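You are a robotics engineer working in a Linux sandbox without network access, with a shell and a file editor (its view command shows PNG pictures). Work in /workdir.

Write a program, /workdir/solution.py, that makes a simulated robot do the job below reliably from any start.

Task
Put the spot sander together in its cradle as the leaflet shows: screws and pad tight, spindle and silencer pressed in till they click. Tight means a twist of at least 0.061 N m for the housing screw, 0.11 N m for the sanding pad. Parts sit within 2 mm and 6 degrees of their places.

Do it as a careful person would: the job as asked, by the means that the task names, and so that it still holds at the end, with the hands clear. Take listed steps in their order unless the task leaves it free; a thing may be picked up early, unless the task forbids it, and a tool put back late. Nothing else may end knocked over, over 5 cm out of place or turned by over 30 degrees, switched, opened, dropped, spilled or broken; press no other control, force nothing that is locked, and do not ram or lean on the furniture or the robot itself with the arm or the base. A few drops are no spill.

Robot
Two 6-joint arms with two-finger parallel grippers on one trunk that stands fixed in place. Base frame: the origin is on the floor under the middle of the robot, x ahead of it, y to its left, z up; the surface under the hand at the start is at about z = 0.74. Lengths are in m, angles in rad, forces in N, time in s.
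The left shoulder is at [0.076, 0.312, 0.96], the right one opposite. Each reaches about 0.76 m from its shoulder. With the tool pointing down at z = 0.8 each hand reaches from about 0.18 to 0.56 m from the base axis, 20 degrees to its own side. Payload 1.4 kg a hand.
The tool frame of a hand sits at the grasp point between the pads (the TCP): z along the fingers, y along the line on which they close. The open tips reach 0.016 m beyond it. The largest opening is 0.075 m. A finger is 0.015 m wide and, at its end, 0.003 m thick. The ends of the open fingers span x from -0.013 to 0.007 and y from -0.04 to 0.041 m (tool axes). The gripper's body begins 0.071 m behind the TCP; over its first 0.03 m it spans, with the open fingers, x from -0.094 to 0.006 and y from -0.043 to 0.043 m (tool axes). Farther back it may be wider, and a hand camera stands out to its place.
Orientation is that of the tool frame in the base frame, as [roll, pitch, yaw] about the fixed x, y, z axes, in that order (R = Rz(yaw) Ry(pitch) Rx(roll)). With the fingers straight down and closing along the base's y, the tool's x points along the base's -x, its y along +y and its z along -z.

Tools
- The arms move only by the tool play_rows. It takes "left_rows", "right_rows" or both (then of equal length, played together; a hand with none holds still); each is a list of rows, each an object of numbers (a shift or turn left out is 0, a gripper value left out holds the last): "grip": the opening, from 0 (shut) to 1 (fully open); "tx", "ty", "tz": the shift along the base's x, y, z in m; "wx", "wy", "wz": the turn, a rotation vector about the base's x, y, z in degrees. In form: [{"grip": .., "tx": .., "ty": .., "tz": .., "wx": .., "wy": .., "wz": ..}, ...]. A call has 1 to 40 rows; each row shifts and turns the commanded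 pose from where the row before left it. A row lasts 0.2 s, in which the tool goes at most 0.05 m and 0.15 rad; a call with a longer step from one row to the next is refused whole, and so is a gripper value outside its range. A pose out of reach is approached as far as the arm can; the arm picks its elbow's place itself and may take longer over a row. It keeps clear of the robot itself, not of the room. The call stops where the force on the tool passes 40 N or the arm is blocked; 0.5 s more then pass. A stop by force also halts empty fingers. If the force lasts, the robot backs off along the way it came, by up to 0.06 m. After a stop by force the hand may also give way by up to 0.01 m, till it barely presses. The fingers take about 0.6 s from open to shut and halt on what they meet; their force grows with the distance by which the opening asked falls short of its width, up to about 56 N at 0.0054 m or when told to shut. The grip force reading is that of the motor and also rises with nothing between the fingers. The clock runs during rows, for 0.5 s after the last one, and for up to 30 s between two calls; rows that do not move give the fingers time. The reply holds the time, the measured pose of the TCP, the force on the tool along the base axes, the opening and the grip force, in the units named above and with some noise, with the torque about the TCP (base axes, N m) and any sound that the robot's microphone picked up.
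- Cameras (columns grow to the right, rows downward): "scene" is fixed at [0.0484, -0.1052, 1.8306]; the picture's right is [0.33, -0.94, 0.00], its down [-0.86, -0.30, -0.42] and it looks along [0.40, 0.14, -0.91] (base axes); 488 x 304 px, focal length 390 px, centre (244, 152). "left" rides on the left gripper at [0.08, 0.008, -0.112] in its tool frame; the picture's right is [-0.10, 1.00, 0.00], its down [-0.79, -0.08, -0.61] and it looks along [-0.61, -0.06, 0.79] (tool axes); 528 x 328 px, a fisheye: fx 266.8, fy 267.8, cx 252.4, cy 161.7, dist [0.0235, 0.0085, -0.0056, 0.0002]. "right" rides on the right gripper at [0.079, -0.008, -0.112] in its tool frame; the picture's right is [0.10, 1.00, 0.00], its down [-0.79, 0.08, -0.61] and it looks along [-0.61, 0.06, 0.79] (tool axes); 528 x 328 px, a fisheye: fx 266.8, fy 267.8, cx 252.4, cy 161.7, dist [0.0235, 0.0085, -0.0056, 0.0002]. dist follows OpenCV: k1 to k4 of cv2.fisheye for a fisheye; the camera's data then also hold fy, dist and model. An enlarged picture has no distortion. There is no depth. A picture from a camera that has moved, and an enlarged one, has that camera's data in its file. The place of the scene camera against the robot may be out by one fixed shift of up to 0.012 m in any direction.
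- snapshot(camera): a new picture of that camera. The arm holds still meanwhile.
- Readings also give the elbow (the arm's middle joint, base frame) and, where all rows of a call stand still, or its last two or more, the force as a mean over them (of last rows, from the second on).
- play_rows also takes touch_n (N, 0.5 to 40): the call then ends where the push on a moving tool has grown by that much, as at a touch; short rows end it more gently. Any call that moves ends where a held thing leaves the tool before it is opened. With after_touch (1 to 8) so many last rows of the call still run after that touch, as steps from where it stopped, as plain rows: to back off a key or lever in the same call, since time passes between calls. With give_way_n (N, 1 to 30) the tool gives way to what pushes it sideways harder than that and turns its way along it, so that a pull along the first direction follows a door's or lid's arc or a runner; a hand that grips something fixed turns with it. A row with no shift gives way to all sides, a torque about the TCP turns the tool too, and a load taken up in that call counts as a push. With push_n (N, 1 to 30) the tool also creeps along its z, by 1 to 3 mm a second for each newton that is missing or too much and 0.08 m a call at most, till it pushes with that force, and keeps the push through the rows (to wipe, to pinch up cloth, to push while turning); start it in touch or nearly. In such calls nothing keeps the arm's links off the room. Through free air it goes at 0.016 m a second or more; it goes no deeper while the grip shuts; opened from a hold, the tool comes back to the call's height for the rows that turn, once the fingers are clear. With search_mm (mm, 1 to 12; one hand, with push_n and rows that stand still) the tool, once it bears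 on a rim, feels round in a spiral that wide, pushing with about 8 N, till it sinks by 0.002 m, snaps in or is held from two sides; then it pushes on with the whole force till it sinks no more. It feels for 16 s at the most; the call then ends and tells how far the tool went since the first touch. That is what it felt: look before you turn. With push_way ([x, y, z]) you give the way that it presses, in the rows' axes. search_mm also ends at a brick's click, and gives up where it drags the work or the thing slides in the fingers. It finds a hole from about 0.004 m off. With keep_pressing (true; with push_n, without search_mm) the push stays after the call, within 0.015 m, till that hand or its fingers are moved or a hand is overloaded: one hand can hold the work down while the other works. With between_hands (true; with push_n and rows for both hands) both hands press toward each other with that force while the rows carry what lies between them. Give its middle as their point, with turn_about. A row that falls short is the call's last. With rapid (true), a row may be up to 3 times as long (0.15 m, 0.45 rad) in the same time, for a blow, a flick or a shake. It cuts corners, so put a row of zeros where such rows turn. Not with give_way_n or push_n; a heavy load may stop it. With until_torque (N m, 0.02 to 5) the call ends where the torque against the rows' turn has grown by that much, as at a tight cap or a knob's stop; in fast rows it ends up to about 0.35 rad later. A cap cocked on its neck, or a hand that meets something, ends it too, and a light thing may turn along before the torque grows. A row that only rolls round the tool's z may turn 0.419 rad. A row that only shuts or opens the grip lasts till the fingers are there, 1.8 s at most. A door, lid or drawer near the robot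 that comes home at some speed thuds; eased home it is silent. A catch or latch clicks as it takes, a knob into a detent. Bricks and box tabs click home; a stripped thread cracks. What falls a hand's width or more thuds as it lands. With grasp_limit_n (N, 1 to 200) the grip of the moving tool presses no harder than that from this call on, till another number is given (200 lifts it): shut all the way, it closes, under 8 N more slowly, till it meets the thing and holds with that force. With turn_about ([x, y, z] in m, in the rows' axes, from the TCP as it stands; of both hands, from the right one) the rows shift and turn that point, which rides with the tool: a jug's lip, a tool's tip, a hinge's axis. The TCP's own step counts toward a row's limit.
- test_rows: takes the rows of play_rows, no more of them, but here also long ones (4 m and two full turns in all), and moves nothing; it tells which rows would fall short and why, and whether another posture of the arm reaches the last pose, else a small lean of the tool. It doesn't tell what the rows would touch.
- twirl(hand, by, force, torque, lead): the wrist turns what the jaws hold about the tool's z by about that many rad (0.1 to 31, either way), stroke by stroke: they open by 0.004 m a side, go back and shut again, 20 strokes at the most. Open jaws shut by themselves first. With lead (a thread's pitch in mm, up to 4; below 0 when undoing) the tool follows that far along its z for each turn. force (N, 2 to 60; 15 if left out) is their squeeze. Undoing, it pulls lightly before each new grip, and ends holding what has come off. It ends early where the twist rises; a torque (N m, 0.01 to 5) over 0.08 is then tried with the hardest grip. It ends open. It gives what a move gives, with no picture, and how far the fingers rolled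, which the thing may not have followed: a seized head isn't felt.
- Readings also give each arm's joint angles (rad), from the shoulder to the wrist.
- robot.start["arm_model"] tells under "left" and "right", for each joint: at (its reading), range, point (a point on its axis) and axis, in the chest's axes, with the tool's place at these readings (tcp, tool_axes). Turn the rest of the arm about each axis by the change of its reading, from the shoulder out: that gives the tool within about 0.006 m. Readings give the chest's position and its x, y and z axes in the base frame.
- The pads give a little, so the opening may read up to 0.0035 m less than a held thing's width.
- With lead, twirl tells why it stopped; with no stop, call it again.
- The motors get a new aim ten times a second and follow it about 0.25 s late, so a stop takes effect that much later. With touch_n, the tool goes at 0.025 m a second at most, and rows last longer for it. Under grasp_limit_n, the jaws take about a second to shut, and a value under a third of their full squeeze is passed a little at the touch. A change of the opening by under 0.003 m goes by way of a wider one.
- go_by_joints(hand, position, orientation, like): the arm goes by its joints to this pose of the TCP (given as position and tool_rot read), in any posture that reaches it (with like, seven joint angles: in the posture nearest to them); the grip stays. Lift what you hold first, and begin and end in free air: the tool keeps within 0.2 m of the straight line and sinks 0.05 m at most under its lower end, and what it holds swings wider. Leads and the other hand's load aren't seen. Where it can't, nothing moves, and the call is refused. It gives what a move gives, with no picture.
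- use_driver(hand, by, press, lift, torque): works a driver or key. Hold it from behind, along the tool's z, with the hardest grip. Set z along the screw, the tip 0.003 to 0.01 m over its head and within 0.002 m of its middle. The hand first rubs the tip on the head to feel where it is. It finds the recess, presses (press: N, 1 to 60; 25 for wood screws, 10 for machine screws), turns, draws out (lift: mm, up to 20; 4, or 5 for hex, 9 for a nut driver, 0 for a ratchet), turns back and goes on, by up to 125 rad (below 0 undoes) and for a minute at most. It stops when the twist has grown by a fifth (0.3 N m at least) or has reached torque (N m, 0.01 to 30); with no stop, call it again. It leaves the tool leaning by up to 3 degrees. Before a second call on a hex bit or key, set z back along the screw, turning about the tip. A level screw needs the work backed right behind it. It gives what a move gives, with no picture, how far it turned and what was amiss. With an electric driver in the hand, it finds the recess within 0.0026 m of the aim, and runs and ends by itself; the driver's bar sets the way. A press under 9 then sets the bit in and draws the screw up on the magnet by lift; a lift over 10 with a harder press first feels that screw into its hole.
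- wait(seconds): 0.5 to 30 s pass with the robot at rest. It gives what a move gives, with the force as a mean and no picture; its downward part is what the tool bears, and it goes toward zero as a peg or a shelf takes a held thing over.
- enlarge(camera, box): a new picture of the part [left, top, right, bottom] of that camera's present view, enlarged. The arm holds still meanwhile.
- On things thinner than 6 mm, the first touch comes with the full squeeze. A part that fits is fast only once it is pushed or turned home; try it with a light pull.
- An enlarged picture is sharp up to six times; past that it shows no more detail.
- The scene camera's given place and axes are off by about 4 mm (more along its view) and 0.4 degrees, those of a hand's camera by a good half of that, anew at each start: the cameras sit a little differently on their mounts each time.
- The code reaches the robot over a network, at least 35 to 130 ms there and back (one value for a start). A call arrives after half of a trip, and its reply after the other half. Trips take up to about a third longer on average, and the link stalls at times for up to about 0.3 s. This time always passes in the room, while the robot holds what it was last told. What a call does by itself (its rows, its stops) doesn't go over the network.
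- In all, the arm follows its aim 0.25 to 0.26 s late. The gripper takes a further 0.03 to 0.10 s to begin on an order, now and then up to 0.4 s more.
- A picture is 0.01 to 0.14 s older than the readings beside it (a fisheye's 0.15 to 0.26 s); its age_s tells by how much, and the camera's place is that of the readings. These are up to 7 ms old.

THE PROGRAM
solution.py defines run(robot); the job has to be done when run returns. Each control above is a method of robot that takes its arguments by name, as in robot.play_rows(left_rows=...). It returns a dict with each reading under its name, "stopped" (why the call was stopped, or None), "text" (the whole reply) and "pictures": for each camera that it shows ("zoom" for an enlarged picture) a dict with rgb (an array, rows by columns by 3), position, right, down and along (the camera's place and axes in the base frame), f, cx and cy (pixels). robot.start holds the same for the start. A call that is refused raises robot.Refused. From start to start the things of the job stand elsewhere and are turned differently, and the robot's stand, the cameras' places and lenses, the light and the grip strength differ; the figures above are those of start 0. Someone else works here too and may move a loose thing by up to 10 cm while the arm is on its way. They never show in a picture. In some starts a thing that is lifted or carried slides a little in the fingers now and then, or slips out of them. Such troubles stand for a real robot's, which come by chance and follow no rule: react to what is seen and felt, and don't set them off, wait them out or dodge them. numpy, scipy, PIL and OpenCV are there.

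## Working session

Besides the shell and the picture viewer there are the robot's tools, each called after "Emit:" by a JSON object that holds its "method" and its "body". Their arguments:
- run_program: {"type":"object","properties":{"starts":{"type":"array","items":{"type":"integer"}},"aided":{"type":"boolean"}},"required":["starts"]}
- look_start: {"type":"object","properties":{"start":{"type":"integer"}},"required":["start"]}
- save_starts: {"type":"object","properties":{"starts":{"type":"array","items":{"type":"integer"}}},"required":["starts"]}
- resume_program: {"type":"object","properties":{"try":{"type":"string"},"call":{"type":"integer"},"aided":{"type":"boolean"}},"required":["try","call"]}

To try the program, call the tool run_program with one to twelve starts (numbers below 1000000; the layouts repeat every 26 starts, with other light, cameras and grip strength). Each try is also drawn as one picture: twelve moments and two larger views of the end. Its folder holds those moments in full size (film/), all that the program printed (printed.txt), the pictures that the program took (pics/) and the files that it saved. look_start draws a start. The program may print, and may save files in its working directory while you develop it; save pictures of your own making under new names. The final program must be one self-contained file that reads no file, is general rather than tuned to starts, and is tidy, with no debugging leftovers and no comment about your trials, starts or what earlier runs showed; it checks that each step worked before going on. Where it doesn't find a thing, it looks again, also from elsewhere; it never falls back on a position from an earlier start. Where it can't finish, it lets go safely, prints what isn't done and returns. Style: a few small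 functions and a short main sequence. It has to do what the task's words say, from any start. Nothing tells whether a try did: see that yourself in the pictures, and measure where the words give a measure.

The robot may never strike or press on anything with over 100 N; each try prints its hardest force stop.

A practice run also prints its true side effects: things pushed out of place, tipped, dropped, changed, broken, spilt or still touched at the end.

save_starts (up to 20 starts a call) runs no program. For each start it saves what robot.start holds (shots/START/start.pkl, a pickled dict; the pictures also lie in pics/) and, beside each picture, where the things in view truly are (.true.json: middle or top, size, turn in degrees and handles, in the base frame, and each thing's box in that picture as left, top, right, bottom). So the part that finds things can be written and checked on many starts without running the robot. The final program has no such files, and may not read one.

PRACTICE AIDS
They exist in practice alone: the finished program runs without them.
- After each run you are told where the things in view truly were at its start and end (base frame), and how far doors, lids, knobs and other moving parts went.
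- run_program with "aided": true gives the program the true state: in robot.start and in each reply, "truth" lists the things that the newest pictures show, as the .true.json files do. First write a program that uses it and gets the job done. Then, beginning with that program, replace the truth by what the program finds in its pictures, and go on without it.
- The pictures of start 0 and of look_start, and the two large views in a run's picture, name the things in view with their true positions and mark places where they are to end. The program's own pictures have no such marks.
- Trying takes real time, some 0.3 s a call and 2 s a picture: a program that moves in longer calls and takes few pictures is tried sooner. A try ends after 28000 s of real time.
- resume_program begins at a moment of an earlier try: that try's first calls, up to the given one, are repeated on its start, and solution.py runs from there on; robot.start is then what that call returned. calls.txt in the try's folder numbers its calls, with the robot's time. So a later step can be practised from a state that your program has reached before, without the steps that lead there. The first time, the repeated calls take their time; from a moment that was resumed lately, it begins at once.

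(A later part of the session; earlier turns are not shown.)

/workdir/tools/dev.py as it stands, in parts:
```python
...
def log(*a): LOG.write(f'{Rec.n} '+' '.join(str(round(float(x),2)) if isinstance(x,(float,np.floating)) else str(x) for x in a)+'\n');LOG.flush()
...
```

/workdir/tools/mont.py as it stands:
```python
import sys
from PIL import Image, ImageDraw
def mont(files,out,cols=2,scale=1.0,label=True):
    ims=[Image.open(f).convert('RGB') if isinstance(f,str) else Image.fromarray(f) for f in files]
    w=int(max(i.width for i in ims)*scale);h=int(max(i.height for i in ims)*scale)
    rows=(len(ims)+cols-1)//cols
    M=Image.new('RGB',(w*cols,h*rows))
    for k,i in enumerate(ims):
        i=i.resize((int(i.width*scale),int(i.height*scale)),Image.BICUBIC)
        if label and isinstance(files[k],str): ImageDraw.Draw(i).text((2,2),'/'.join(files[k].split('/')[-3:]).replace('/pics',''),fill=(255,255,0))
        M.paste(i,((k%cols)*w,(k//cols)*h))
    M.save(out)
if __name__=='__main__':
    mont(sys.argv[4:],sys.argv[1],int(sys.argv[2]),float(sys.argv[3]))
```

```bash
cd /workdir; cat tools/dev.py tools/x7.py tools/mk.sh tools/ed.py tools/sim.py tools/t2.py
```

```text
# ---- development only
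import pickle,time,os,base64,zlib,traceback
np.set_printoptions(precision=2,suppress=True,linewidth=200)
DATA=[];I4=np.eye(4);VERBOSE=False
LOG=open('log.txt','w');T0=time.time()
class Rec:
    n=0;truth={};last=None;t=0
    def __init__(s,r): s.r=r;s.start=r.start;s.Refused=r.Refused;s.see(r.start)
    def see(s,r):
        if r.get('truth'): Rec.truth=r['truth']
        Rec.t=r.get('time_s',Rec.t)
    def __getattr__(s,k):
        f=getattr(s.r,k)
        def g(**kw):
            r=f(**kw);Rec.n+=1;s.see(r);Rec.last=r
            t=r.get('text','')
            odd=[l for l in t.split('\n') if l and not l.startswith(('stops so far','time_s','left_','right_','left joints allow','right joints allow','chest','truth','{','['))]
            if k not in('enlarge','snapshot') and odd: log('  !',' | '.join(odd)[:420])
            return r
        return g
def log(*a): LOG.write(f'{Rec.n} '+' '.join(str(round(float(x),2)) if isinstance(x,(float,np.floating)) else str(x) for x in a)+'\n');LOG.flush()
def fmt(d): return '['+' '.join('%.1f'%x for x in np.r_[d[:3]/MM,d[3:]/DEG])+']'
def fp(T): return fmt(gap(I4,T))
def draw(view,items,name):
    im=view.rgb.copy()
    for group,T in items:
        s=view.edges(group,T)
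        if len(s)<1: continue
        uv,n,sg=view.project(s,T);o,c=view.nearest_edges(uv,n,sg,2)
        for p,oo in zip(uv,o): cv2.circle(im,(int(p[0]*16),int(p[1]*16)),12,(0,255,0) if abs(oo)<1 else (255,0,255),-1,cv2.LINE_AA,4)
    cv2.putText(im,f'{Rec.n} {name}',(3,14),0,.5,(255,255,0),1)
    cv2.imwrite(f'o{Rec.n:04d}_{name}.jpg',im[...,::-1],[1,88])
_search=search
def search(view,group,T,*a,**k):
    f=_search(view,group,T,*a,**k)
    name=next((n for n,v in globals().items() if v is group[0][0]),'fingers')
    draw(view,[(group,f.T)],name)
    if f.match<.6 or VERBOSE: log('   see',name,f.match,f.count,fmt(gap(T,f.T)))
    return f
def origin(robot):
    o=max((x['centre'] for x in robot.start['truth'] if x['name']=='housing screw'),key=lambda c:c[1])
    return np.array([o[0]+.025,o[1]+.2,.74])
def from_truth(b,C,tr):
    k=0;nm={'bronze end plate':b.bronze,'slotted rotor':b.rotor,'motor cylinder':b.cylinder,'grey end plate':b.grey,'motor housing':b.housing}
    for x in tr:
        p=np.array(x['centre'])-C
        if x['name'] in nm: nm[x['name']].place=flat(p[0],p[1],0,(x['yaw']+(0 if 'rotor' in x['name'] else 90))*DEG)
        if x['name']=='ball bearing': b.bearings[k].place=flat(p[0],p[1]);k+=1
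        if x['name']=='sander spindle': b.spindle.place=flat(*p,(x['yaw']+90)*DEG)@pose(R=rot((0,76.2*DEG,0)))@flat(0,0,-.038)
def truths(b,*names):
    for x in Rec.truth:
        p=(np.array(x['centre'])-b.C)*1e3
        if np.hypot(*p[:2])<80 and any(n in x['name'] for n in names): log('   TRUE',x['name'],p.round(),x['yaw'],x['tilt'])
def save(b,name):
    st=dict(C=b.C,n=Rec.n,arms=[{**{k:v for k,v in a.__dict__.items() if k not in('robot','model','held')},'model':a.model.__dict__,'held':b.parts.index(a.held) if a.held else None} for a in b.arms],slots=b.slots,racks=[r.place for r in b.racks],parts=[dict(place=p.place,sits=p.sits,pose=p.seat.pose,rack=p.rack and p.rack.pose) for p in b.parts])
    pickle.dump(st,open(f's_{Rec.n:04d}_{name}.pkl','wb'));log('== saved',name,'real',round(time.time()-T0),'sim',Rec.t)
class Blank:
    pass
def restore(robot):
    st=pickle.loads(zlib.decompress(base64.b64decode(STATE)));init=Arm.__init__
    def bare(s,robot,hand,base): s.robot=robot;s.model=Calibration(hand,base)
    Arm.__init__=bare;b=Bench(robot,st['C']);Arm.__init__=init;b.C=st['C'];Rec.n=st['n']
    for a,d in zip(b.arms,st['arms']):
        a.model.__dict__.update(d.pop('model'));a.__dict__.update(d)
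        if a.held is not None: a.held=b.parts[a.held]
    for p,d in zip(b.parts,st['parts']): p.place,p.sits,p.seat=d['place'],d['sits'],p.seat._replace(pose=d['pose']);p.rack=None if d['rack'] is None else p.rack._replace(pose=d['rack'])
    for r,T in zip(b.racks,st['racks']): r.place=T
    b.slots=st['slots']
    return b
def setup(robot):
    C=origin(robot);b=Bench(robot,C);b.C=C;from_truth(b,C,robot.start['truth'])
    for a in b.arms:
        b.park(a);a.find_fingers()
    for a in b.arms:
        for k,(psi,lean,d) in enumerate(((0,15,.28),(-35,20,.22),(35,20,.22))):
            b.travel(a,b.viewpoint(a,np.array([0,0,.03]),d,psi*DEG,lean*DEG));b.sight(a,(0,-.005,.04),.13 if k==0 else .09,.06 if k==0 else .03)
        b.park(a)
    return b
def lean_of(T): return np.arcsin(-T[2,0])/DEG
def head_of(T): return np.arctan2(-T[0,1],T[1,1])/DEG
def start_no(robot): return int(os.getcwd().split('start')[-1].split('_')[0])
def do(b,part):
    put_in(b,fetch(b,part));truths(b,part.name);save(b,part.name.split()[0])
def guarded(f):
    def run(robot):
        robot=Rec(robot)
        try: f(robot)
        except Exception: log(traceback.format_exc()[-900:])
        log('END real',round(time.time()-T0),'cpu',round(time.process_time()),'sim',Rec.t);pickle.dump(DATA,open('data.pkl','wb'))
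    return run
def shots(b,a,p,r,d,tag):
    for psi,lean in((0,8),(-50,20),(50,20)):
        b.travel(a,b.viewpoint(a,np.array(p),d,psi*DEG,lean*DEG));v=a.look(np.array(p),r);DATA.append((tag,dict(rgb=v.rgb,f=v.f,cx=v.centre[0]+.5,cy=v.centre[1]+.5),v.T,v.blockers[0][1]@inv(fingers(a.width)[0][1]),a.width))
@guarded
def run(robot):
    st=start_no(robot);b=setup(robot);save(b,'setup')
    if st==0:
        L,R=b.arms
        shots(b,L,(.06,.24,.015),.095,.22,'vanes');b.park(L)
        shots(b,R,(-.025,-.29,.04),.13,.27,'screws');shots(b,R,(-.025,-.302,.05),.03,.15,'silencer');shots(b,R,(.08,-.28,.04),.11,.24,'pads');shots(b,R,(.08,-.245,.05),.05,.15,'pad')
        shots(b,R,carry(b.spindle.T,b.spindle.shape.middle),.052,.17,'spindle');DATA.append(b.spindle.T)
        do(b,b.silencer);do(b,b.housing)
    if st in(1,4):
        do(b,b.housing);s=b.screws[1 if st==1 else 0];do(b,s);screw_in(b,s,20,30,[(45,.08),(45,.12),(45,.12),(45,.2),(56,.3),(56,1),(56,1)])
    if st in(8,9,10):
        for p in(b.bronze,b.rotor,b.cylinder,*b.vanes): do(b,p)
    if st in(3,6,19):
        for p in(b.bearings[0],b.bronze,b.rotor,b.cylinder,b.grey,b.bearings[1],b.housing,b.spindle,b.pad): do(b,p)
        screw_in(b,b.pad,8,6)
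#!/bin/bash
cd /workdir; cat src/[a-y]_*.py tools/dev.py "$@" > solution.py; python3 -c "compile(open('solution.py').read(),'s','exec')"
def sub(f,a,b):
    f='/workdir/'+(f if '/' in f else next('src/'+x for x in __import__('os').listdir('/workdir/src') if x.startswith(f+'_')))
    s=open(f).read(); assert s.count(a)==1,(f,a,s.count(a)); open(f,'w').write(s.replace(a,b))
def span(f,a,b,new):
    f='/workdir/'+(f if '/' in f else next('src/'+x for x in __import__('os').listdir('/workdir/src') if x.startswith(f+'_')))
    s=open(f).read(); assert s.count(a)==1,(f,a,s.count(a)); i=s.index(a); j=s.index(b,i+1) if b else len(s); open(f,'w').write(s[:i]+new+s[j:])
exec(open('/workdir/tools/lib.py').read())
from lays import *
class Fake:
    def __init__(s,st): s.start=pickle.load(open(f'/workdir/shots/{st}/start.pkl','rb'))
def fake_bench(st):
    C=np.array([*cradle_at(st),.74]);b=Bench(Fake(st),C);k=0
    nm={'bronze end plate':b.bronze,'slotted rotor':b.rotor,'motor cylinder':b.cylinder,'grey end plate':b.grey,'motor housing':b.housing}
    for x in layout(st):
        p=np.array(x['centre'])-C
        if x['name'] in nm: nm[x['name']].place=flat(p[0],p[1],0,(x['yaw']+(0 if 'rotor' in x['name'] else 90))*DEG)
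        if x['name']=='ball bearing': b.bearings[k].place=flat(p[0],p[1]);k+=1
        if x['name']=='sander spindle': b.spindle.place=flat(*p,(x['yaw']+90)*DEG)@pose(R=rot((0,76.2*DEG,0)))@flat(0,0,-.038)
    return b
def log(*a): print(*a)
def lean_of(T): return np.arcsin(-T[2,0])/DEG
def head_of(T): return np.arctan2(-T[0,1],T[1,1])/DEG
exec(open('/workdir/tools/sim.py').read())
for st in map(int,sys.argv[1:]):
    b=fake_bench(st);o=f'{st:2d}';t=time.time()
    for p in(b.bearings[0],b.bronze,b.rotor,b.cylinder,b.vanes[0],b.vanes[4],b.grey,b.bearings[1],b.housing,*b.screws,b.spindle,b.silencer,b.pad):
        a,g,e=best_grasp(b,p)
        o+=f" | {p.name[:3]} {a.hand[0]}{e:.1f}@{lean_of(g):.0f}" if e>-9 else f" | {p.name[:3]} pick{best_grasp(b,p,False)[2]:.1f} goal{max(b.goal_ease(a,p).max() for a in b.arms):.1f}"
        p.sits=p.seat.pose
        if p.name in('screw','pad'):
            a,s=longest_stroke(b,p);o+=f' S{a.hand[0]}{len(s)*4}@{lean_of(s[0]):.0f}'
    print(o,round(time.time()-t))
```

```bash
cd /workdir; cut -c1-190 runs/018_start19/log.txt | head -130
```

```text
18 == saved setup real 44 sim 29.0
18 ##### bearing left ease 0.85 lean 36.0
20    located [1.5 -8.8 -0.0 0.0 -0.0 -0.1]
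23    width 26.5 in hand err [0.2 0.0 0.1 -0.0 0.1 -0.0]
25    held 0.64 [0.5 -0.2 0.2 -0.2 0.0 0.2]
25    seat ease 0.69 heading -16.03 lean 36.13
29    miss out 0.09 across -2.51 z 0.6 [ 0.04  0.24 -0.33] False [-2.  6.  1. -2.  2. -2.]
31    miss out -0.15 across 0.69 z -0.4 [ 0.25 -0.46  0.16] True [-0.  4.  4. -1. -9.  0.]
33    miss out -0.35 across 1.12 z -0.8 [ 0.46 -0.2   0.36] True [ -0.   4.   4.  -2. -10.   0.]
35    miss out 0.55 across 0.42 z 0.0 [ 0.03 -0.34 -0.06] True [-1.  7. -1.  2. -6. -0.]
37    miss out -0.25 across -0.00 z 0.8 [-0.05 -0.06  0.13] True [-1.  5.  3. -3. -4.  0.]
39    down 0.03 out -0.52 across 0.07 in by 0.8 [ 0.23 -0.    0.15]
41    down 0 out -0.91 across -0.80 in by 2.0 [0.18 0.09 0.41]
43    home 0.03 out -1.79 across -1.05 height 0.7 [0.39 0.16 0.53]
46    result 0.83 214 [0.0 -0.3 0.1 0.1 0.5 -0.0]
46    TRUE ball bearing [ 0. -1. 39.] -9.0 0
46 == saved bearing real 113 sim 68.2
46 ##### bronze plate left ease 0.88 lean 36.0
48    located [3.8 -8.2 0.0 0.0 0.0 -0.4]
51    width 55.6 in hand err [0.8 -0.0 0.5 0.1 0.2 0.1]
53    held 0.82 [-0.4 -0.1 -0.1 0.1 0.2 0.3]
53    seat ease 0.68 heading -30.86 lean 36.38
57    miss out -3.43 across -2.46 z -4.3 [ 0.65  0.87 -0.24] False [-1.  9. -1. -0. -2. -0.]
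59    miss out -0.52 across 0.27 z -0.1 [0.18 0.05 0.49] True [ -0.  13.   1.   8. -12.  -0.]
61    down 0.03 out -0.28 across 0.23 in by 3.4 [ 0.21 -0.11  0.39]
63    home 0.03 out -0.53 across 0.24 height -0.3 [0.36 0.12 0.31]
66    result 0.92 165 [-0.3 -0.1 -0.1 0.0 -0.1 -0.2]
66 == saved bronze real 180 sim 96.0
66 ##### rotor right ease 1.15 lean 12.0
69    located [3.4 -2.3 0.1 0.1 0.1 -1.0]
72    width 31.3 in hand err [-0.5 -0.0 -1.0 0.0 -0.0 0.1]
74    held 0.67 [-0.3 -0.0 -1.3 -0.2 0.5 0.0]
74    seat ease 0.82 heading 14.21 lean 12.5
78    miss out -0.42 across -1.72 z -0.2 [-0.36  0.34 -0.44] False [-1.  2.  6. -6. -1. -1.]
80    miss out -0.22 across 0.89 z 0.1 [0.05 0.45 0.16] True [ 1.  4.  8. -9. -9.  2.]
82    miss out -0.82 across 0.49 z 0.1 [-0.16  0.43 -0.03] True [ 0.  6.  4. -6. -6.  0.]
84    miss out -0.51 across 0.66 z -0.2 [-0.01  0.17  0.05] True [-0.  9. -2.  1. -4. -0.]
86    miss out -0.08 across -0.10 z -0.4 [-0.22  0.09  0.17] True [-1. 10. -3.  3. -2. -1.]
88    down 0.03 out -0.17 across 0.11 in by 2.1 [ 0.07 -0.43  0.06]
90    home 0.03 out -0.14 across 0.13 height -0.0 [ 0.08 -0.43  0.11]
93    result 0.82 380 [-0.0 -0.1 0.2 0.1 -0.6 -0.1]
93    TRUE slotted rotor [ 0. -1. 55.] 127.0 0
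93 == saved rotor real 269 sim 134.4
93 ##### cylinder left ease 0.97 lean 30.0
96    located [2.2 -12.3 -0.0 0.0 -0.0 -1.7]
99    width 55.6 in hand err [-1.0 0.0 -0.6 0.0 -0.1 0.0]
101    held 0.84 [-0.5 0.0 -0.2 -0.1 0.2 0.1]
101    seat ease 0.81 heading -27.47 lean 30.04
105    miss out -2.75 across -3.40 z 0.6 [ 0.14  0.47 -0.34] False [-1.  7.  4. -7. -1.  0.]
107    miss out 1.32 across 0.48 z 1.1 [ 0.09 -0.56  0.34] True [  0.  -2.  16.  -5. -14.   2.]
109    miss out -0.07 across 1.17 z 0.6 [ 0.29 -0.27 -0.03] True [  0.  -1.  11.  -3. -14.   1.]
111    miss out 0.45 across 0.72 z 1.5 [ 0.15 -0.13  0.1 ] True [ -0.  -0.  10.  -3. -10.   1.]
113    miss out -0.43 across 0.44 z -0.0 [0.14 0.08 0.24] True [-1.  2.  1.  3. -8.  2.]
115    miss out -0.92 across 0.59 z -4.3 [ 0.2   0.08 -0.13] True [-0.  4. -3.  7. -6.  1.]
117    down 0.03 out -0.11 across 0.31 in by 4.2 [ 0.24 -0.02 -0.12]
119    home 0.03 out -0.53 across 0.07 height -0.1 [ 0.35 -0.1   0.08]
122    result 0.88 230 [-0.2 -0.1 -0.0 0.2 0.0 -0.3]
122    TRUE motor cylinder [-1. -1. 56.] -90.0 0
122 == saved cylinder real 357 sim 173.9
122 ##### grey plate right ease 0.44 lean 12.0
125    located [-0.4 6.3 0.0 -0.0 0.0 1.5]
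128    width 54.3 in hand err [1.0 -0.0 0.2 -0.0 0.1 -0.1]
130    see GREY_PLATE 0.55 284 [-0.1 -0.5 1.9 0.9 0.8 -0.8]
130    held 0.55 [-0.8 -0.3 -1.8 0.4 1.2 0.7]
130    seat ease 0.35 heading -66.81 lean 13.27
134    miss out -2.22 across -2.56 z -1.7 [-0.26  0.57 -0.45] False [-0.  8. -3. -0. -0. -1.]
136    miss out -0.41 across 0.93 z -0.9 [-0.06  0.25  0.21] False [-2. 11. -1. -0. -4.  1.]
138    miss out 0.08 across 1.13 z 1.9 [-0.07  0.01 -0.04] True [-3. 14. -0.  1. -2. -3.]
140    miss out -0.25 across 0.78 z -0.4 [-0.17 -0.05  0.16] True [-2. 13. -3.  2. -0. -2.]
142    miss out -0.20 across 0.12 z 0.3 [-0.31 -0.25 -0.15] True [-3. 12. -1.  1.  1. -4.]
144    down 0.03 out 0.19 across -0.01 in by 4.0 [-0.35 -0.11 -0.25]
146    home 0.03 out 0.22 across -0.01 height 0.1 [-0.19 -0.02 -0.26]
149    result 0.85 273 [-0.2 -0.0 0.1 -0.1 0.3 -0.0]
149 == saved grey real 429 sim 209.7
149 ##### bearing right ease 1.12 lean 12.0
151    located [2.0 0.2 -0.0 -0.0 0.0 0.6]
153    width 26.2 in hand err [-1.0 -0.0 -0.5 -0.0 -0.3 -0.1]
155    held 0.68 [0.2 0.0 0.3 0.2 0.1 -0.1]
155    seat ease 1.0 heading 20.46 lean 11.81
159    miss out -2.35 across -2.22 z -0.9 [-0.08  0.05 -0.7 ] False [-2.  5. -0. -7. -2. -4.]
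161    miss out -0.20 across -0.19 z 0.0 [0.04 0.28 0.06] False [-3.  2.  8. -8. -3.  4.]
163    down 0.03 out -0.96 across 0.40 in by 2.1 [ 0.07  0.64 -0.04]
165    home 0.03 out -1.05 across 0.40 height 2.9 [-0.02  0.73 -0.05]
168    result 0.76 260 [0.2 -0.1 -0.1 -0.3 0.8 -0.0]
168    TRUE ball bearing [ 0. -1. 39.] -9.0 0
168    TRUE ball bearing [-1. -1. 73.] 39.0 0
168 == saved bearing real 473 sim 235.6
168 ##### housing right ease 1.07 lean 12.0
170    located [3.5 6.8 0.1 -0.2 0.2 1.1]
174    width 34.3 in hand err [0.9 0.0 -0.0 0.0 0.0 0.1]
176    held 0.85 [0.6 0.0 -0.7 -0.1 0.3 0.1]
176    seat ease 0.89 heading -43.22 lean 12.33
180    miss out -1.02 across -1.95 z -1.6 [-0.1   0.25 -0.18] False [ 0.  5.  3. -4. -4.  1.]
182    miss out -0.34 across 0.52 z 0.0 [0.23 0.03 0.06] True [  2.   8.   5.  -5. -10.   3.]
184    miss out 0.36 across 1.09 z -0.0 [ 0.3   0.11 -0.01] True [ 2.  6.  7. -6. -9.  2.]
186    miss out 0.35 across 0.89 z 1.2 [0.25 0.13 0.29] True [ 1.  7.  6. -6. -7.  2.]
188    miss out -0.40 across 0.54 z -0.3 [ 0.15  0.08 -0.04] True [ 1.  7.  2. -3. -5.  0.]
190    miss out 0.09 across -0.13 z -0.2 [ 0.07 -0.14 -0.17] True [ 1.  7.  3. -2. -4.  0.]
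192    down 0.03 out 0.79 across -0.15 in by 5.2 [ 0.08  0.06 -0.14]
194    home 0.03 out 0.20 across -0.16 height 0.0 [ 0.03  0.12 -0.13]
197    result 0.87 324 [-0.2 0.0 0.0 0.0 0.3 0.1]
197    TRUE motor housing [-1. -1. 66.] -89.0 0
197 == saved housing real 557 sim 275.0
197 ##### spindle right ease 0.76 lean 54.0
199    see SPINDLE 0.23 230 [-6.6 7.1 7.4 1.6 0.9 5.1]
199 Traceback (most recent call last):
  File "solution.py", line 1602, in run
    try: f(robot)
         ~^^^^^^^
  File "solution.py", line 1623, in run
    for p in(b.bearings[0],b.bronze,b.rotor,b.cylinder,b.grey,b.bearings[1],b.housing,b.spindle,b.pad): do(b,p)
                                                                                                        ~~^^^^^
  File "solution.py", line 1598, in do
    put_in(b,fetch(b,part));truths(b,part.name);save(b,part.name.split()[0])
             ~~~~~^^^^^^^^
  File "solution.py", line 1302, in fetch
    pick(bench, arm, part, grasp)
    ~~~~^^^^^^^^^^^^^^^^^^^^^^^^^
  File "solution.py", line 1200, in pick
    raise Trouble(f'the {part.name} is not where it was')
<run_path>.Trouble: the spindle is not where it was

199 END real 563 cpu 20 sim 279.3
```

```bash
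cd /workdir; cut -c1-170 runs/018_start8/log.txt | sed -n 25,140p
```

```text
65    miss out -0.57 across -0.30 z -1.3 [-0.18 -0.12  0.16] False [-4.  8. -5.  7.  1. -3.]
67    down 0.03 out 1.86 across -0.30 in by -0.2 [-0.37  0.01  0.12]
69    down 0 out -4.27 across 3.55 in by -0.2 [ 1.16  0.64 -0.1 ]
71    miss out -0.92 across 1.47 z -1.5 [0.01 0.25 0.14] True [-4. -0. 13. -8.  0. -2.]
73    miss out 0.11 across -0.11 z -0.9 [-0.53  0.33  0.05] True [-4. -1. 17. -9.  6.  1.]
75    down 0.03 out 0.67 across -0.01 in by 1.9 [-0.32  0.51  0.04]
77    home 0.03 out 0.60 across -0.02 height 0.1 [-0.27  0.51  0.12]
80    result 0.92 308 [-0.2 0.2 -0.1 0.1 -0.2 -0.0]
80    TRUE slotted rotor [-1. -0. 55.] -17.0 0
80 == saved rotor real 240 sim 119.6
80 ##### cylinder left ease 0.94 lean 24.0
82    located [0.4 -4.2 -0.0 0.0 -0.0 -0.6]
86    width 55.0 in hand err [-1.0 -0.0 -0.4 -0.0 -0.0 -0.1]
88    held 0.78 [-1.2 0.2 -0.8 -0.2 0.2 0.1]
88    seat ease 0.84 heading -7.29 lean 24.2
92    miss out -0.29 across -1.53 z 5.1 [-0.21 -0.11  0.13] False [-2.  7.  4. -2. -5.  1.]
94    miss out -1.64 across 1.22 z -6.3 [0.62 0.19 0.13] True [ -2.  -3.   6.  -1. -10.  -2.]
96    miss out 0.63 across 0.43 z 2.3 [0.18 0.   0.03] True [-3.  1. 12. -6. -6. -2.]
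98    miss out -0.86 across -0.10 z -3.2 [0.08 0.21 0.11] True [-3.  5. -0.  3. -4. -1.]
100    miss out 0.28 across 0.69 z 0.6 [-0.04 -0.07 -0.06] True [-2.  7.  4. -1. -5. -1.]
102    miss out 1.24 across 1.02 z 2.7 [-0.08 -0.05  0.05] True [-3.  6.  6. -4. -3.  0.]
104    down 0.03 out -0.25 across 0.27 in by 2.9 [-0.02  0.38  0.01]
106    home 0.03 out -0.70 across -0.08 height 0.5 [-0.24  0.02 -0.  ]
109    result 0.94 227 [-0.0 -0.2 0.1 -0.0 0.1 0.0]
109    TRUE motor cylinder [ 0. -1. 56.] -89.0 0
109 == saved cylinder real 341 sim 159.8
109 ##### vane left ease 0.8 lean 24.0
111    in rack 0.86 [-0.0 -0.0 -0.0 -0.1 -0.0 -0.1] [59.4 237.0 -0.0 0.0 -0.0 -0.2]
111    located [-0.8 -3.0 -0.0 -0.0 -0.0 -0.3]
114    width 2.1 in hand err [-1.8 0.0 -2.2 -0.0 -0.1 -0.0]
116    held 0.8 [-0.3 -0.0 -0.7 0.1 0.0 -0.0]
116    seat ease 0.87 heading -52.79 lean 23.91
120    miss out 0.61 across -0.14 z 1.7 [-0.24 -0.05  0.03] False [-4.  7.  4. -1. -2.  1.]
122    down 0.03 out -0.16 across -0.03 in by 1.1 [0.01 0.29 0.06]
124    see VANE 0.0 0 [0.0 0.0 0.0 0.0 0.0 0.0]
124    down 0 out 0.81 across 1.01 in by 6.8 [ 0.02 -0.22 -0.13]
126    see VANE 0.0 0 [0.0 0.0 0.0 0.0 0.0 0.0]
126    home 0.03 out 0.82 across 0.99 height 12.8 [-0.03 -0.26 -0.1 ]
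128    see VANE 0.0 0 [-0.0 -0.0 0.0 0.0 0.0 0.0]
128    home 0 out -1.32 across 0.87 height 11.5 [ 0.12  0.18 -0.  ]
128    rotor off -0.03 turn 0.03 [-1.0 -0.2 44.0 0.0 0.0 -16.8]
131    see VANE 0.0 0 [0.0 -0.0 0.0 0.0 0.0 0.0]
131    result 0.0 0 [0.0 -0.0 0.0 0.0 0.0 0.0]
131    TRUE rotor vane [-8. 10. 56.] -53.0 0
131 == saved vane real 447 sim 194.1
131 ##### vane left ease 0.74 lean 30.0
133    in rack 0.79 [-0.0 -0.0 -0.0 -0.1 -0.0 0.0] [59.7 237.2 -0.0 0.1 -0.0 -0.3]
133    located [0.3 0.1 -0.0 -0.0 -0.0 -0.0]
137    width 2.1 in hand err [-2.1 0.0 -1.2 -0.0 -0.2 -0.0]
139    held 0.84 [0.2 -0.0 0.3 0.0 0.1 -0.0]
139    seat ease 0.81 heading -16.8 lean 29.88
141    see CRADLE 0.57 1043 [1.0 1.2 -0.3 -0.3 0.2 -1.0]
143    see CRADLE 0.58 982 [-2.1 -1.7 -0.4 -0.4 0.4 -0.7]
143    miss out 1.02 across -2.07 z 0.8 [-0.28  0.16 -0.42] False [-2.  4.  8. -4. -4. -1.]
145    see CRADLE 0.58 1001 [0.3 -0.5 -0.2 -0.3 0.2 -0.4]
145    miss out -1.94 across -0.69 z -3.6 [-0.14  0.36 -0.07] True [  0.   6.  -1.  -2. -10.   3.]
147    see CRADLE 0.59 974 [-0.1 0.3 0.4 -0.2 0.2 -0.3]
147    miss out 1.22 across 1.07 z 4.6 [-0.04 -0.2   0.23] True [ -0.   3.  12.  -9. -10.   2.]
149    see CRADLE 0.58 988 [-0.1 -0.1 -0.3 -0.2 0.2 -0.3]
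149    miss out 0.77 across 1.16 z 1.6 [-0.18  0.03  0.11] True [-1.  4.  3. -1. -6.  0.]
151    see CRADLE 0.58 1010 [0.6 0.4 -0.2 -0.2 0.1 -0.2]
151    miss out -0.74 across 1.20 z -1.7 [-0.16  0.26  0.17] True [-1.  5. -4.  3. -1. -1.]
153    see CRADLE 0.58 993 [0.1 -0.2 0.4 -0.1 0.1 -0.2]
153    miss out 0.26 across 0.04 z -0.2 [-0.42  0.28 -0.33] True [-2.  6. -0.  1.  3. -3.]
155    see CRADLE 0.58 971 [-0.4 0.2 0.1 -0.1 0.2 -0.3]
155    down 0.03 out -0.40 across -0.15 in by 1.9 [-0.14  0.73 -0.35]
157    see CRADLE 0.59 956 [0.4 -0.4 -0.4 -0.2 0.1 -0.2]
157    see VANE 0.0 0 [0.0 -0.0 -0.0 0.0 0.0 0.0]
157    home 0.03 out 0.27 across -0.16 height 11.3 [-0.29  0.47 -0.34]
157    rotor off -0.03 turn 0.03 [-1.0 -0.2 44.0 0.0 0.0 -16.8]
160    see VANE 0.0 0 [-0.0 0.0 0.0 0.0 0.0 0.0]
160    result 0.0 0 [-0.0 0.0 0.0 0.0 0.0 0.0]
160    TRUE rotor vane [12. -3. 56.] -12.0 0
160    TRUE rotor vane [-8. 10. 56.] -52.0 0
160 == saved vane real 526 sim 232.2
160 ##### vane left ease 0.74 lean 30.0
162    in rack 0.77 [-0.0 0.0 -0.0 -0.0 -0.0 0.2] [59.3 236.8 -0.0 0.1 -0.0 -0.4]
162    located [-0.5 -0.4 -0.0 -0.0 -0.0 0.1]
164    width 1.9 in hand err [-0.7 0.0 0.7 -0.0 -0.2 -0.0]
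166    held 0.88 [-0.1 -0.1 -0.3 -0.0 -0.0 0.0]
166    seat ease 0.74 heading 19.21 lean 29.83
168    see CRADLE 0.57 965 [0.1 0.3 0.7 -0.6 0.0 -0.5]
170    see CRADLE 0.53 942 [-1.8 -1.5 -0.1 -0.3 0.3 0.3]
170    miss out 1.18 across -1.23 z 5.3 [-0.36 -0.19  0.28] False [-2.  6.  8. -9. -5.  0.]
172    see CRADLE 0.57 995 [0.1 0.2 -0.3 -0.3 0.0 -0.6]
172    miss out -2.29 across 2.16 z -4.0 [ 0.27  0.06 -0.63] True [-1.  3. -8.  3. -6. -1.]
174    see CRADLE 0.54 982 [0.1 0.0 0.3 -0.3 0.1 0.4]
174    miss out -0.14 across 0.77 z 0.1 [-0.07  0.25  0.75] True [ -1.  -5.  19. -15.  -1.   4.]
176    see CRADLE 0.55 980 [0.5 0.5 -0.1 -0.2 -0.1 -0.5]
176    miss out 0.03 across 0.54 z 0.2 [-0.29 -0.01 -0.47] True [-2.  4.  1.  0.  2. -2.]
178    see CRADLE 0.54 951 [-0.4 -1.0 0.3 -0.2 0.2 0.3]
178    miss out 2.35 across -0.85 z 4.4 [-0.87  0.14  0.4 ] True [-3. -1. 10. -7.  3. -0.]
180    see CRADLE 0.54 981 [0.1 0.2 -0.3 -0.1 -0.0 -0.5]
180    miss out -0.78 across 0.63 z -0.3 [-0.23  0.14 -0.68] True [-2.  2. -5.  4.  3. -4.]
182    see CRADLE 0.55 935 [-0.3 0.2 0.1 -0.1 0.0 -0.0]
182    down 0.03 out 0.99 across 0.30 in by 1.0 [-0.29  0.23 -0.19]
184    down 0 out -0.22 across 1.72 in by 3.6 [ 0.4  -0.11 -0.57]
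186    home 0.03 out -0.81 across 1.68 height 13.2 [ 0.39 -0.06 -0.66]
188    see VANE 0.0 0 [0.0 -0.0 0.0 0.0 0.0 0.0]
188    home 0 out -0.09 across 0.86 height 8.9 [ 0.25 -0.03 -0.68]
188    rotor off -0.03 turn 0.03 [-1.0 -0.2 44.0 0.0 0.0 -16.8]
191    see VANE 0.0 0 [0.0 0.0 0.0 0.0 0.0 0.0]
191    result 0.0 0 [0.0 0.0 0.0 0.0 0.0 0.0]
191    TRUE rotor vane [-13.  -4.  56.] 19.0 0
191    TRUE rotor vane [12. -3. 56.] -15.0 0
191    TRUE rotor vane [-9. 10. 56.] -51.0 0
191 == saved vane real 634 sim 279.3
191 ##### vane left ease 0.69 lean 36.0
193    in rack 0.78 [-0.0 -0.0 -0.0 -0.0 -0.0 0.1] [59.0 236.9 -0.0 0.1 -0.0 -0.4]
193    located [-0.3 0.1 0.0 -0.0 -0.0 0.0]
196    width 2.1 in hand err [-0.4 0.0 -0.9 -0.0 0.1 -0.0]
198    held 0.81 [0.1 -0.4 0.1 0.2 0.2 -0.0]
198    seat ease 0.7 heading -88.68 lean 36.21
202    miss out 0.14 across -0.90 z 0.9 [-0.16 -0.02 -0.02] False [ -2.   6.  10. -13.  -8.  -1.]
204    miss out -0.32 across 0.51 z 1.0 [0.24 0.06 0.38] True [ -2.   5.   9. -12. -11.   0.]
206    miss out -1.94 across 0.90 z -2.2 [0.16 0.24 0.24] True [-2.  5.  5. -8. -8. -2.]
```

View /workdir/start0/pics/000_scene.png

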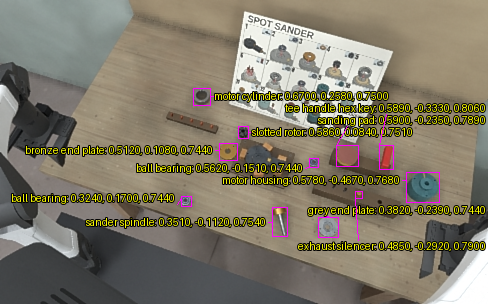

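```bash
cd /workdir; grep -H "left the tool" runs/01[5-8]*/log.txt | cut -c1-220; grep -h " held " runs/018*/log.txt | awk '{print $3,$4,$5,$6,$7,$8,$9}' | tr '\n' ';' | cut -c1-1800; echo; ls runs/018_start19 | head -8; cat runs/018_start19/pics/$(ls runs/018_start19/pics | grep zoom.json | head -1); head -5 runs/018_start19/calls.txt | cut -c1-200; cat tools/lib.py | head -40
```

```text
runs/017_start1/log.txt:157   ! stopped in row 14 (right hand): the held thing left the tool; the commanded pose is now the measured one
0.49 [-1.0 -0.1 -1.1 0.1 -1.9 0.0];0.79 [-0.4 -0.1 -0.4 -0.2 0.0 -0.0];0.78 [-0.8 -0.1 -1.7 -0.1 0.0 -0.2];0.84 [-0.6 0.2 -0.3 -0.1 -0.1 0.2];0.82 [-0.6 0.1 -1.6 -0.0 -0.2 0.0];0.64 [0.5 -0.2 0.2 -0.2 0.0 0.2];0.82 [-0.4 -0.1 -0.1 0.1 0.2 0.3];0.67 [-0.3 -0.0 -1.3 -0.2 0.5 0.0];0.84 [-0.5 0.0 -0.2 -0.1 0.2 0.1];0.55 [-0.8 -0.3 -1.8 0.4 1.2 0.7];0.68 [0.2 0.0 0.3 0.2 0.1 -0.1];0.85 [0.6 0.0 -0.7 -0.1 0.3 0.1];0.71 [0.1 0.1 0.3 -0.2 0.1 0.2];0.86 [-1.7 0.3 -0.2 -0.1 -0.3 -0.0];0.79 [1.6 -1.0 3.6 0.8 -0.1 -0.5];0.81 [0.4 -0.2 0.6 -0.1 0.0 0.1];0.78 [0.2 0.1 0.3 -0.4 0.4 0.6];0.78 [-1.2 0.2 -0.8 -0.2 0.2 0.1];0.8 [-0.3 -0.0 -0.7 0.1 0.0 -0.0];0.84 [0.2 -0.0 0.3 0.0 0.1 -0.0];0.88 [-0.1 -0.1 -0.3 -0.0 -0.0 0.0];0.81 [0.1 -0.4 0.1 0.2 0.2 -0.0];0.81 [0.1 -0.7 -0.0 0.2 0.2 -0.1];0.53 [-1.7 0.2 -1.3 -0.0 0.2 -0.3];

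calls.txt
data.pkl
film
film.png
log.txt
o0002_fingers.jpg
o0004_fingers.jpg
o0006_CRADLE.jpg
{"position": [0.1879, 0.3373, 1.0359], "right": [-0.1083, 0.994, 0.0153], "down": [0.6797, 0.0628, 0.7309], "along": [0.7255, 0.0896, -0.6823], "f": 534.0, "cx": 260.2, "cy": 279.4, "age_s": 0.227}1 2.0 s play_rows
2 2.1 s enlarge
3 4.1 s play_rows
4 4.2 s enlarge
5 8.4 s play_rows
import sys,pickle,glob,time,json
sys.path[:0]=['/workdir/tools']
from mont import mont
for f in sorted(glob.glob('/workdir/src/[a-y]_*.py')): exec(compile(open(f).read(),f,'exec'))
np.set_printoptions(precision=2,suppress=True,linewidth=200)
def draw(view,items,scale=1):
    im=cv2.resize(view.rgb,None,fx=scale,fy=scale,interpolation=cv2.INTER_CUBIC)
    for group,T in items:
        s=view.edges(group,T)
        if len(s)<1: continue
        uv,n,sg=view.project(s,T);o,c=view.nearest_edges(uv,n,sg,2)
        for p,oo in zip((uv+.5)*scale-.5,o):
            cv2.circle(im,(int(p[0]*16),int(p[1]*16)),14,(0,255,0) if abs(oo)<1 else (255,0,255),-1,cv2.LINE_AA,4)
    return im
def readpose(r,h): return pose(r[h+'_position'],Rotation.from_euler('xyz',r[h+'_tool_rot']).as_matrix())
I4=np.eye(4)
def fmt(d): return '['+' '.join('%.2f'%x for x in np.r_[d[:3]/MM,d[3:]/DEG])+']'
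def bundle(make,par,items,iters=6,reach=(6,4,3,3,2,2),free=None):
    """items: list of [view,T]; make(par)->group; refine par and T's"""
    names=[k for k in par if free is None or k in free]
    for it in range(iters):
        g=make(par);gs=[make({**par,k:par[k]+1e-3}) for k in names]
        H=np.eye(len(names))*.05;b=np.zeros(len(names))
        for item in items:
            v,T=item
            T=item[1]=fit([v],g,T,doubt(20,10),(reach[it],2,2)).T
            def allpts(g):
                out=[]
                for sh,at in g:
                    P,D,dk=sh.outline(carry(inv(T@at),v.T[:3,3]));out.append(np.stack([carry(at,P),D@at[:3,:3].T,dk@at[:3,:3].T],1))
                return np.vstack(out)
            S=allpts(g);X=carry(T,S[:,0])
            ok=v.inside(v.pixels(X),4)&~v.blocked(X,[(s,T@a,-.12*MM) for s,a in g]+v.blockers)
            uv,n,sg=v.project(S[ok],T);o,c=v.nearest_edges(uv,n,sg,reach[it])
            cols=[]
            for g2 in gs:
                S2=allpts(g2)
                cols.append(((v.pixels(carry(T,S2[ok,0]))-uv)*n).sum(1)/1e-3 if len(S2)==len(S) else np.zeros(ok.sum()))
            Jp=np.array(cols).T
            Jt=np.array([((v.pixels(carry(nudged(T,e*1e-6),S[ok,0]))-uv)*n).sum(1)/1e-6 for e in np.eye(6)]).T
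```

```bash
cd /workdir; cat tools/ex.py | head -60; python3 - <<'E'
import pickle
L=pickle.load(open('runs/004_start0/log.pkl','rb'))
print(type(L),len(L))
for x in L[:6]:
    print(type(x), [ (list(y.keys()) if isinstance(y,dict) else str(y)[:40]) for y in x] if isinstance(x,(list,tuple)) else list(x.keys()))
E
```

```text
# exploration helpers
import pickle,time
def fish_px(pic,d):
    th=np.arctan2(np.hypot(d[0],d[1]),d[2]);k=pic['dist']
    r=th*(1+k[0]*th**2+k[1]*th**4+k[2]*th**6+k[3]*th**8)/max(np.hypot(d[0],d[1]),1e-9)
    return np.array([pic['cx']+pic['f']*r*d[0],pic['cy']+pic['fy']*r*d[1]])
def campose(p): return pose(p['position'],np.array([p['right'],p['down'],p['along']]).T)
class Ex:
    def __init__(s,robot):
        s.robot=robot;s.r=robot.start;s.log=[];s.aim={};s.mount={}
        for h in('left','right'):
            s.aim[h]=s.read(h);s.mount[h]=inv(s.read(h))@campose(robot.start['pictures'][h])
    def read(s,h): return pose(s.r[h+'_position'],Rotation.from_euler('xyz',s.r[h+'_tool_rot']).as_matrix())
    def play(s,paths,grip=None,**kw):
        rows={}
        for h,path in paths.items():
            rows[h]=[]
            for T in path:
                d=gap(s.aim[h],T);s.aim[h]=T
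                rows[h].append(dict(zip(('tx','ty','tz','wx','wy','wz'),map(float,np.r_[d[:3],d[3:]/DEG]))))
                if grip is not None: rows[h][-1]['grip']=grip
        n=max(map(len,rows.values()))
        s.r=s.robot.play_rows(**{h+'_rows':r+[{}]*(n-len(r)) for h,r in rows.items()},**kw)
        s.log.append(dict(r={k:v for k,v in s.r.items() if k!='text'},aim=dict(s.aim)))
        for k in s.r:
            if 'reach' in k or 'short' in k: print(k,s.r[k])
        if s.r['stopped']: print(s.r['stopped'])
    def jpath(s,h,T,step=.04):
        q0,q1=joints(h,s.aim[h]),joints(h,T)
        if slack(h,T)<0: print('unreach',h,T[:3,3],slack(h,T))
        n=1
        while True:
            P=[s.aim[h]]+[forward(h,q0+(q1-q0)*(i+1)/n) for i in range(n)]
            g=np.array([gap(a,b) for a,b in zip(P,P[1:])])
            if np.linalg.norm(g[:,:3],axis=1).max()<step and np.linalg.norm(g[:,3:],axis=1).max()<.14: return P[1:]
            n+=1
    def go(s,grip=None,**to): s.play({h:s.jpath(h,T) for h,T in to.items()},grip)
    def look(s,h,p,rad,tag='',tooled=False):
        C=s.mount[h] if tooled else s.read(h)@s.mount[h]
        d=carry(inv(C),p);c=fish_px(s.robot.start['pictures'][h],d);w=267*rad/np.linalg.norm(d)
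        c=np.clip(c,[w,w],[528-w,328-w])
        r=s.robot.enlarge(camera=h,box=[float(x) for x in(c[0]-w,c[1]-w,c[0]+w,c[1]+w)])
        s.log.append(dict(pic=r['pictures']['zoom'],hand=h,tag=tag,r={k:v for k,v in s.r.items() if k!='text'},aim=dict(s.aim)))
    def save(s): pickle.dump(s.log,open('log.pkl','wb'))
<class 'list'> 133
<class 'dict'> ['r', 'aim']
<class 'dict'> ['r', 'aim']
<class 'dict'> ['pic', 'hand', 'tag', 'r', 'aim']
<class 'dict'> ['r', 'aim']
<class 'dict'> ['r', 'aim']
<class 'dict'> ['pic', 'hand', 'tag', 'r', 'aim']
```

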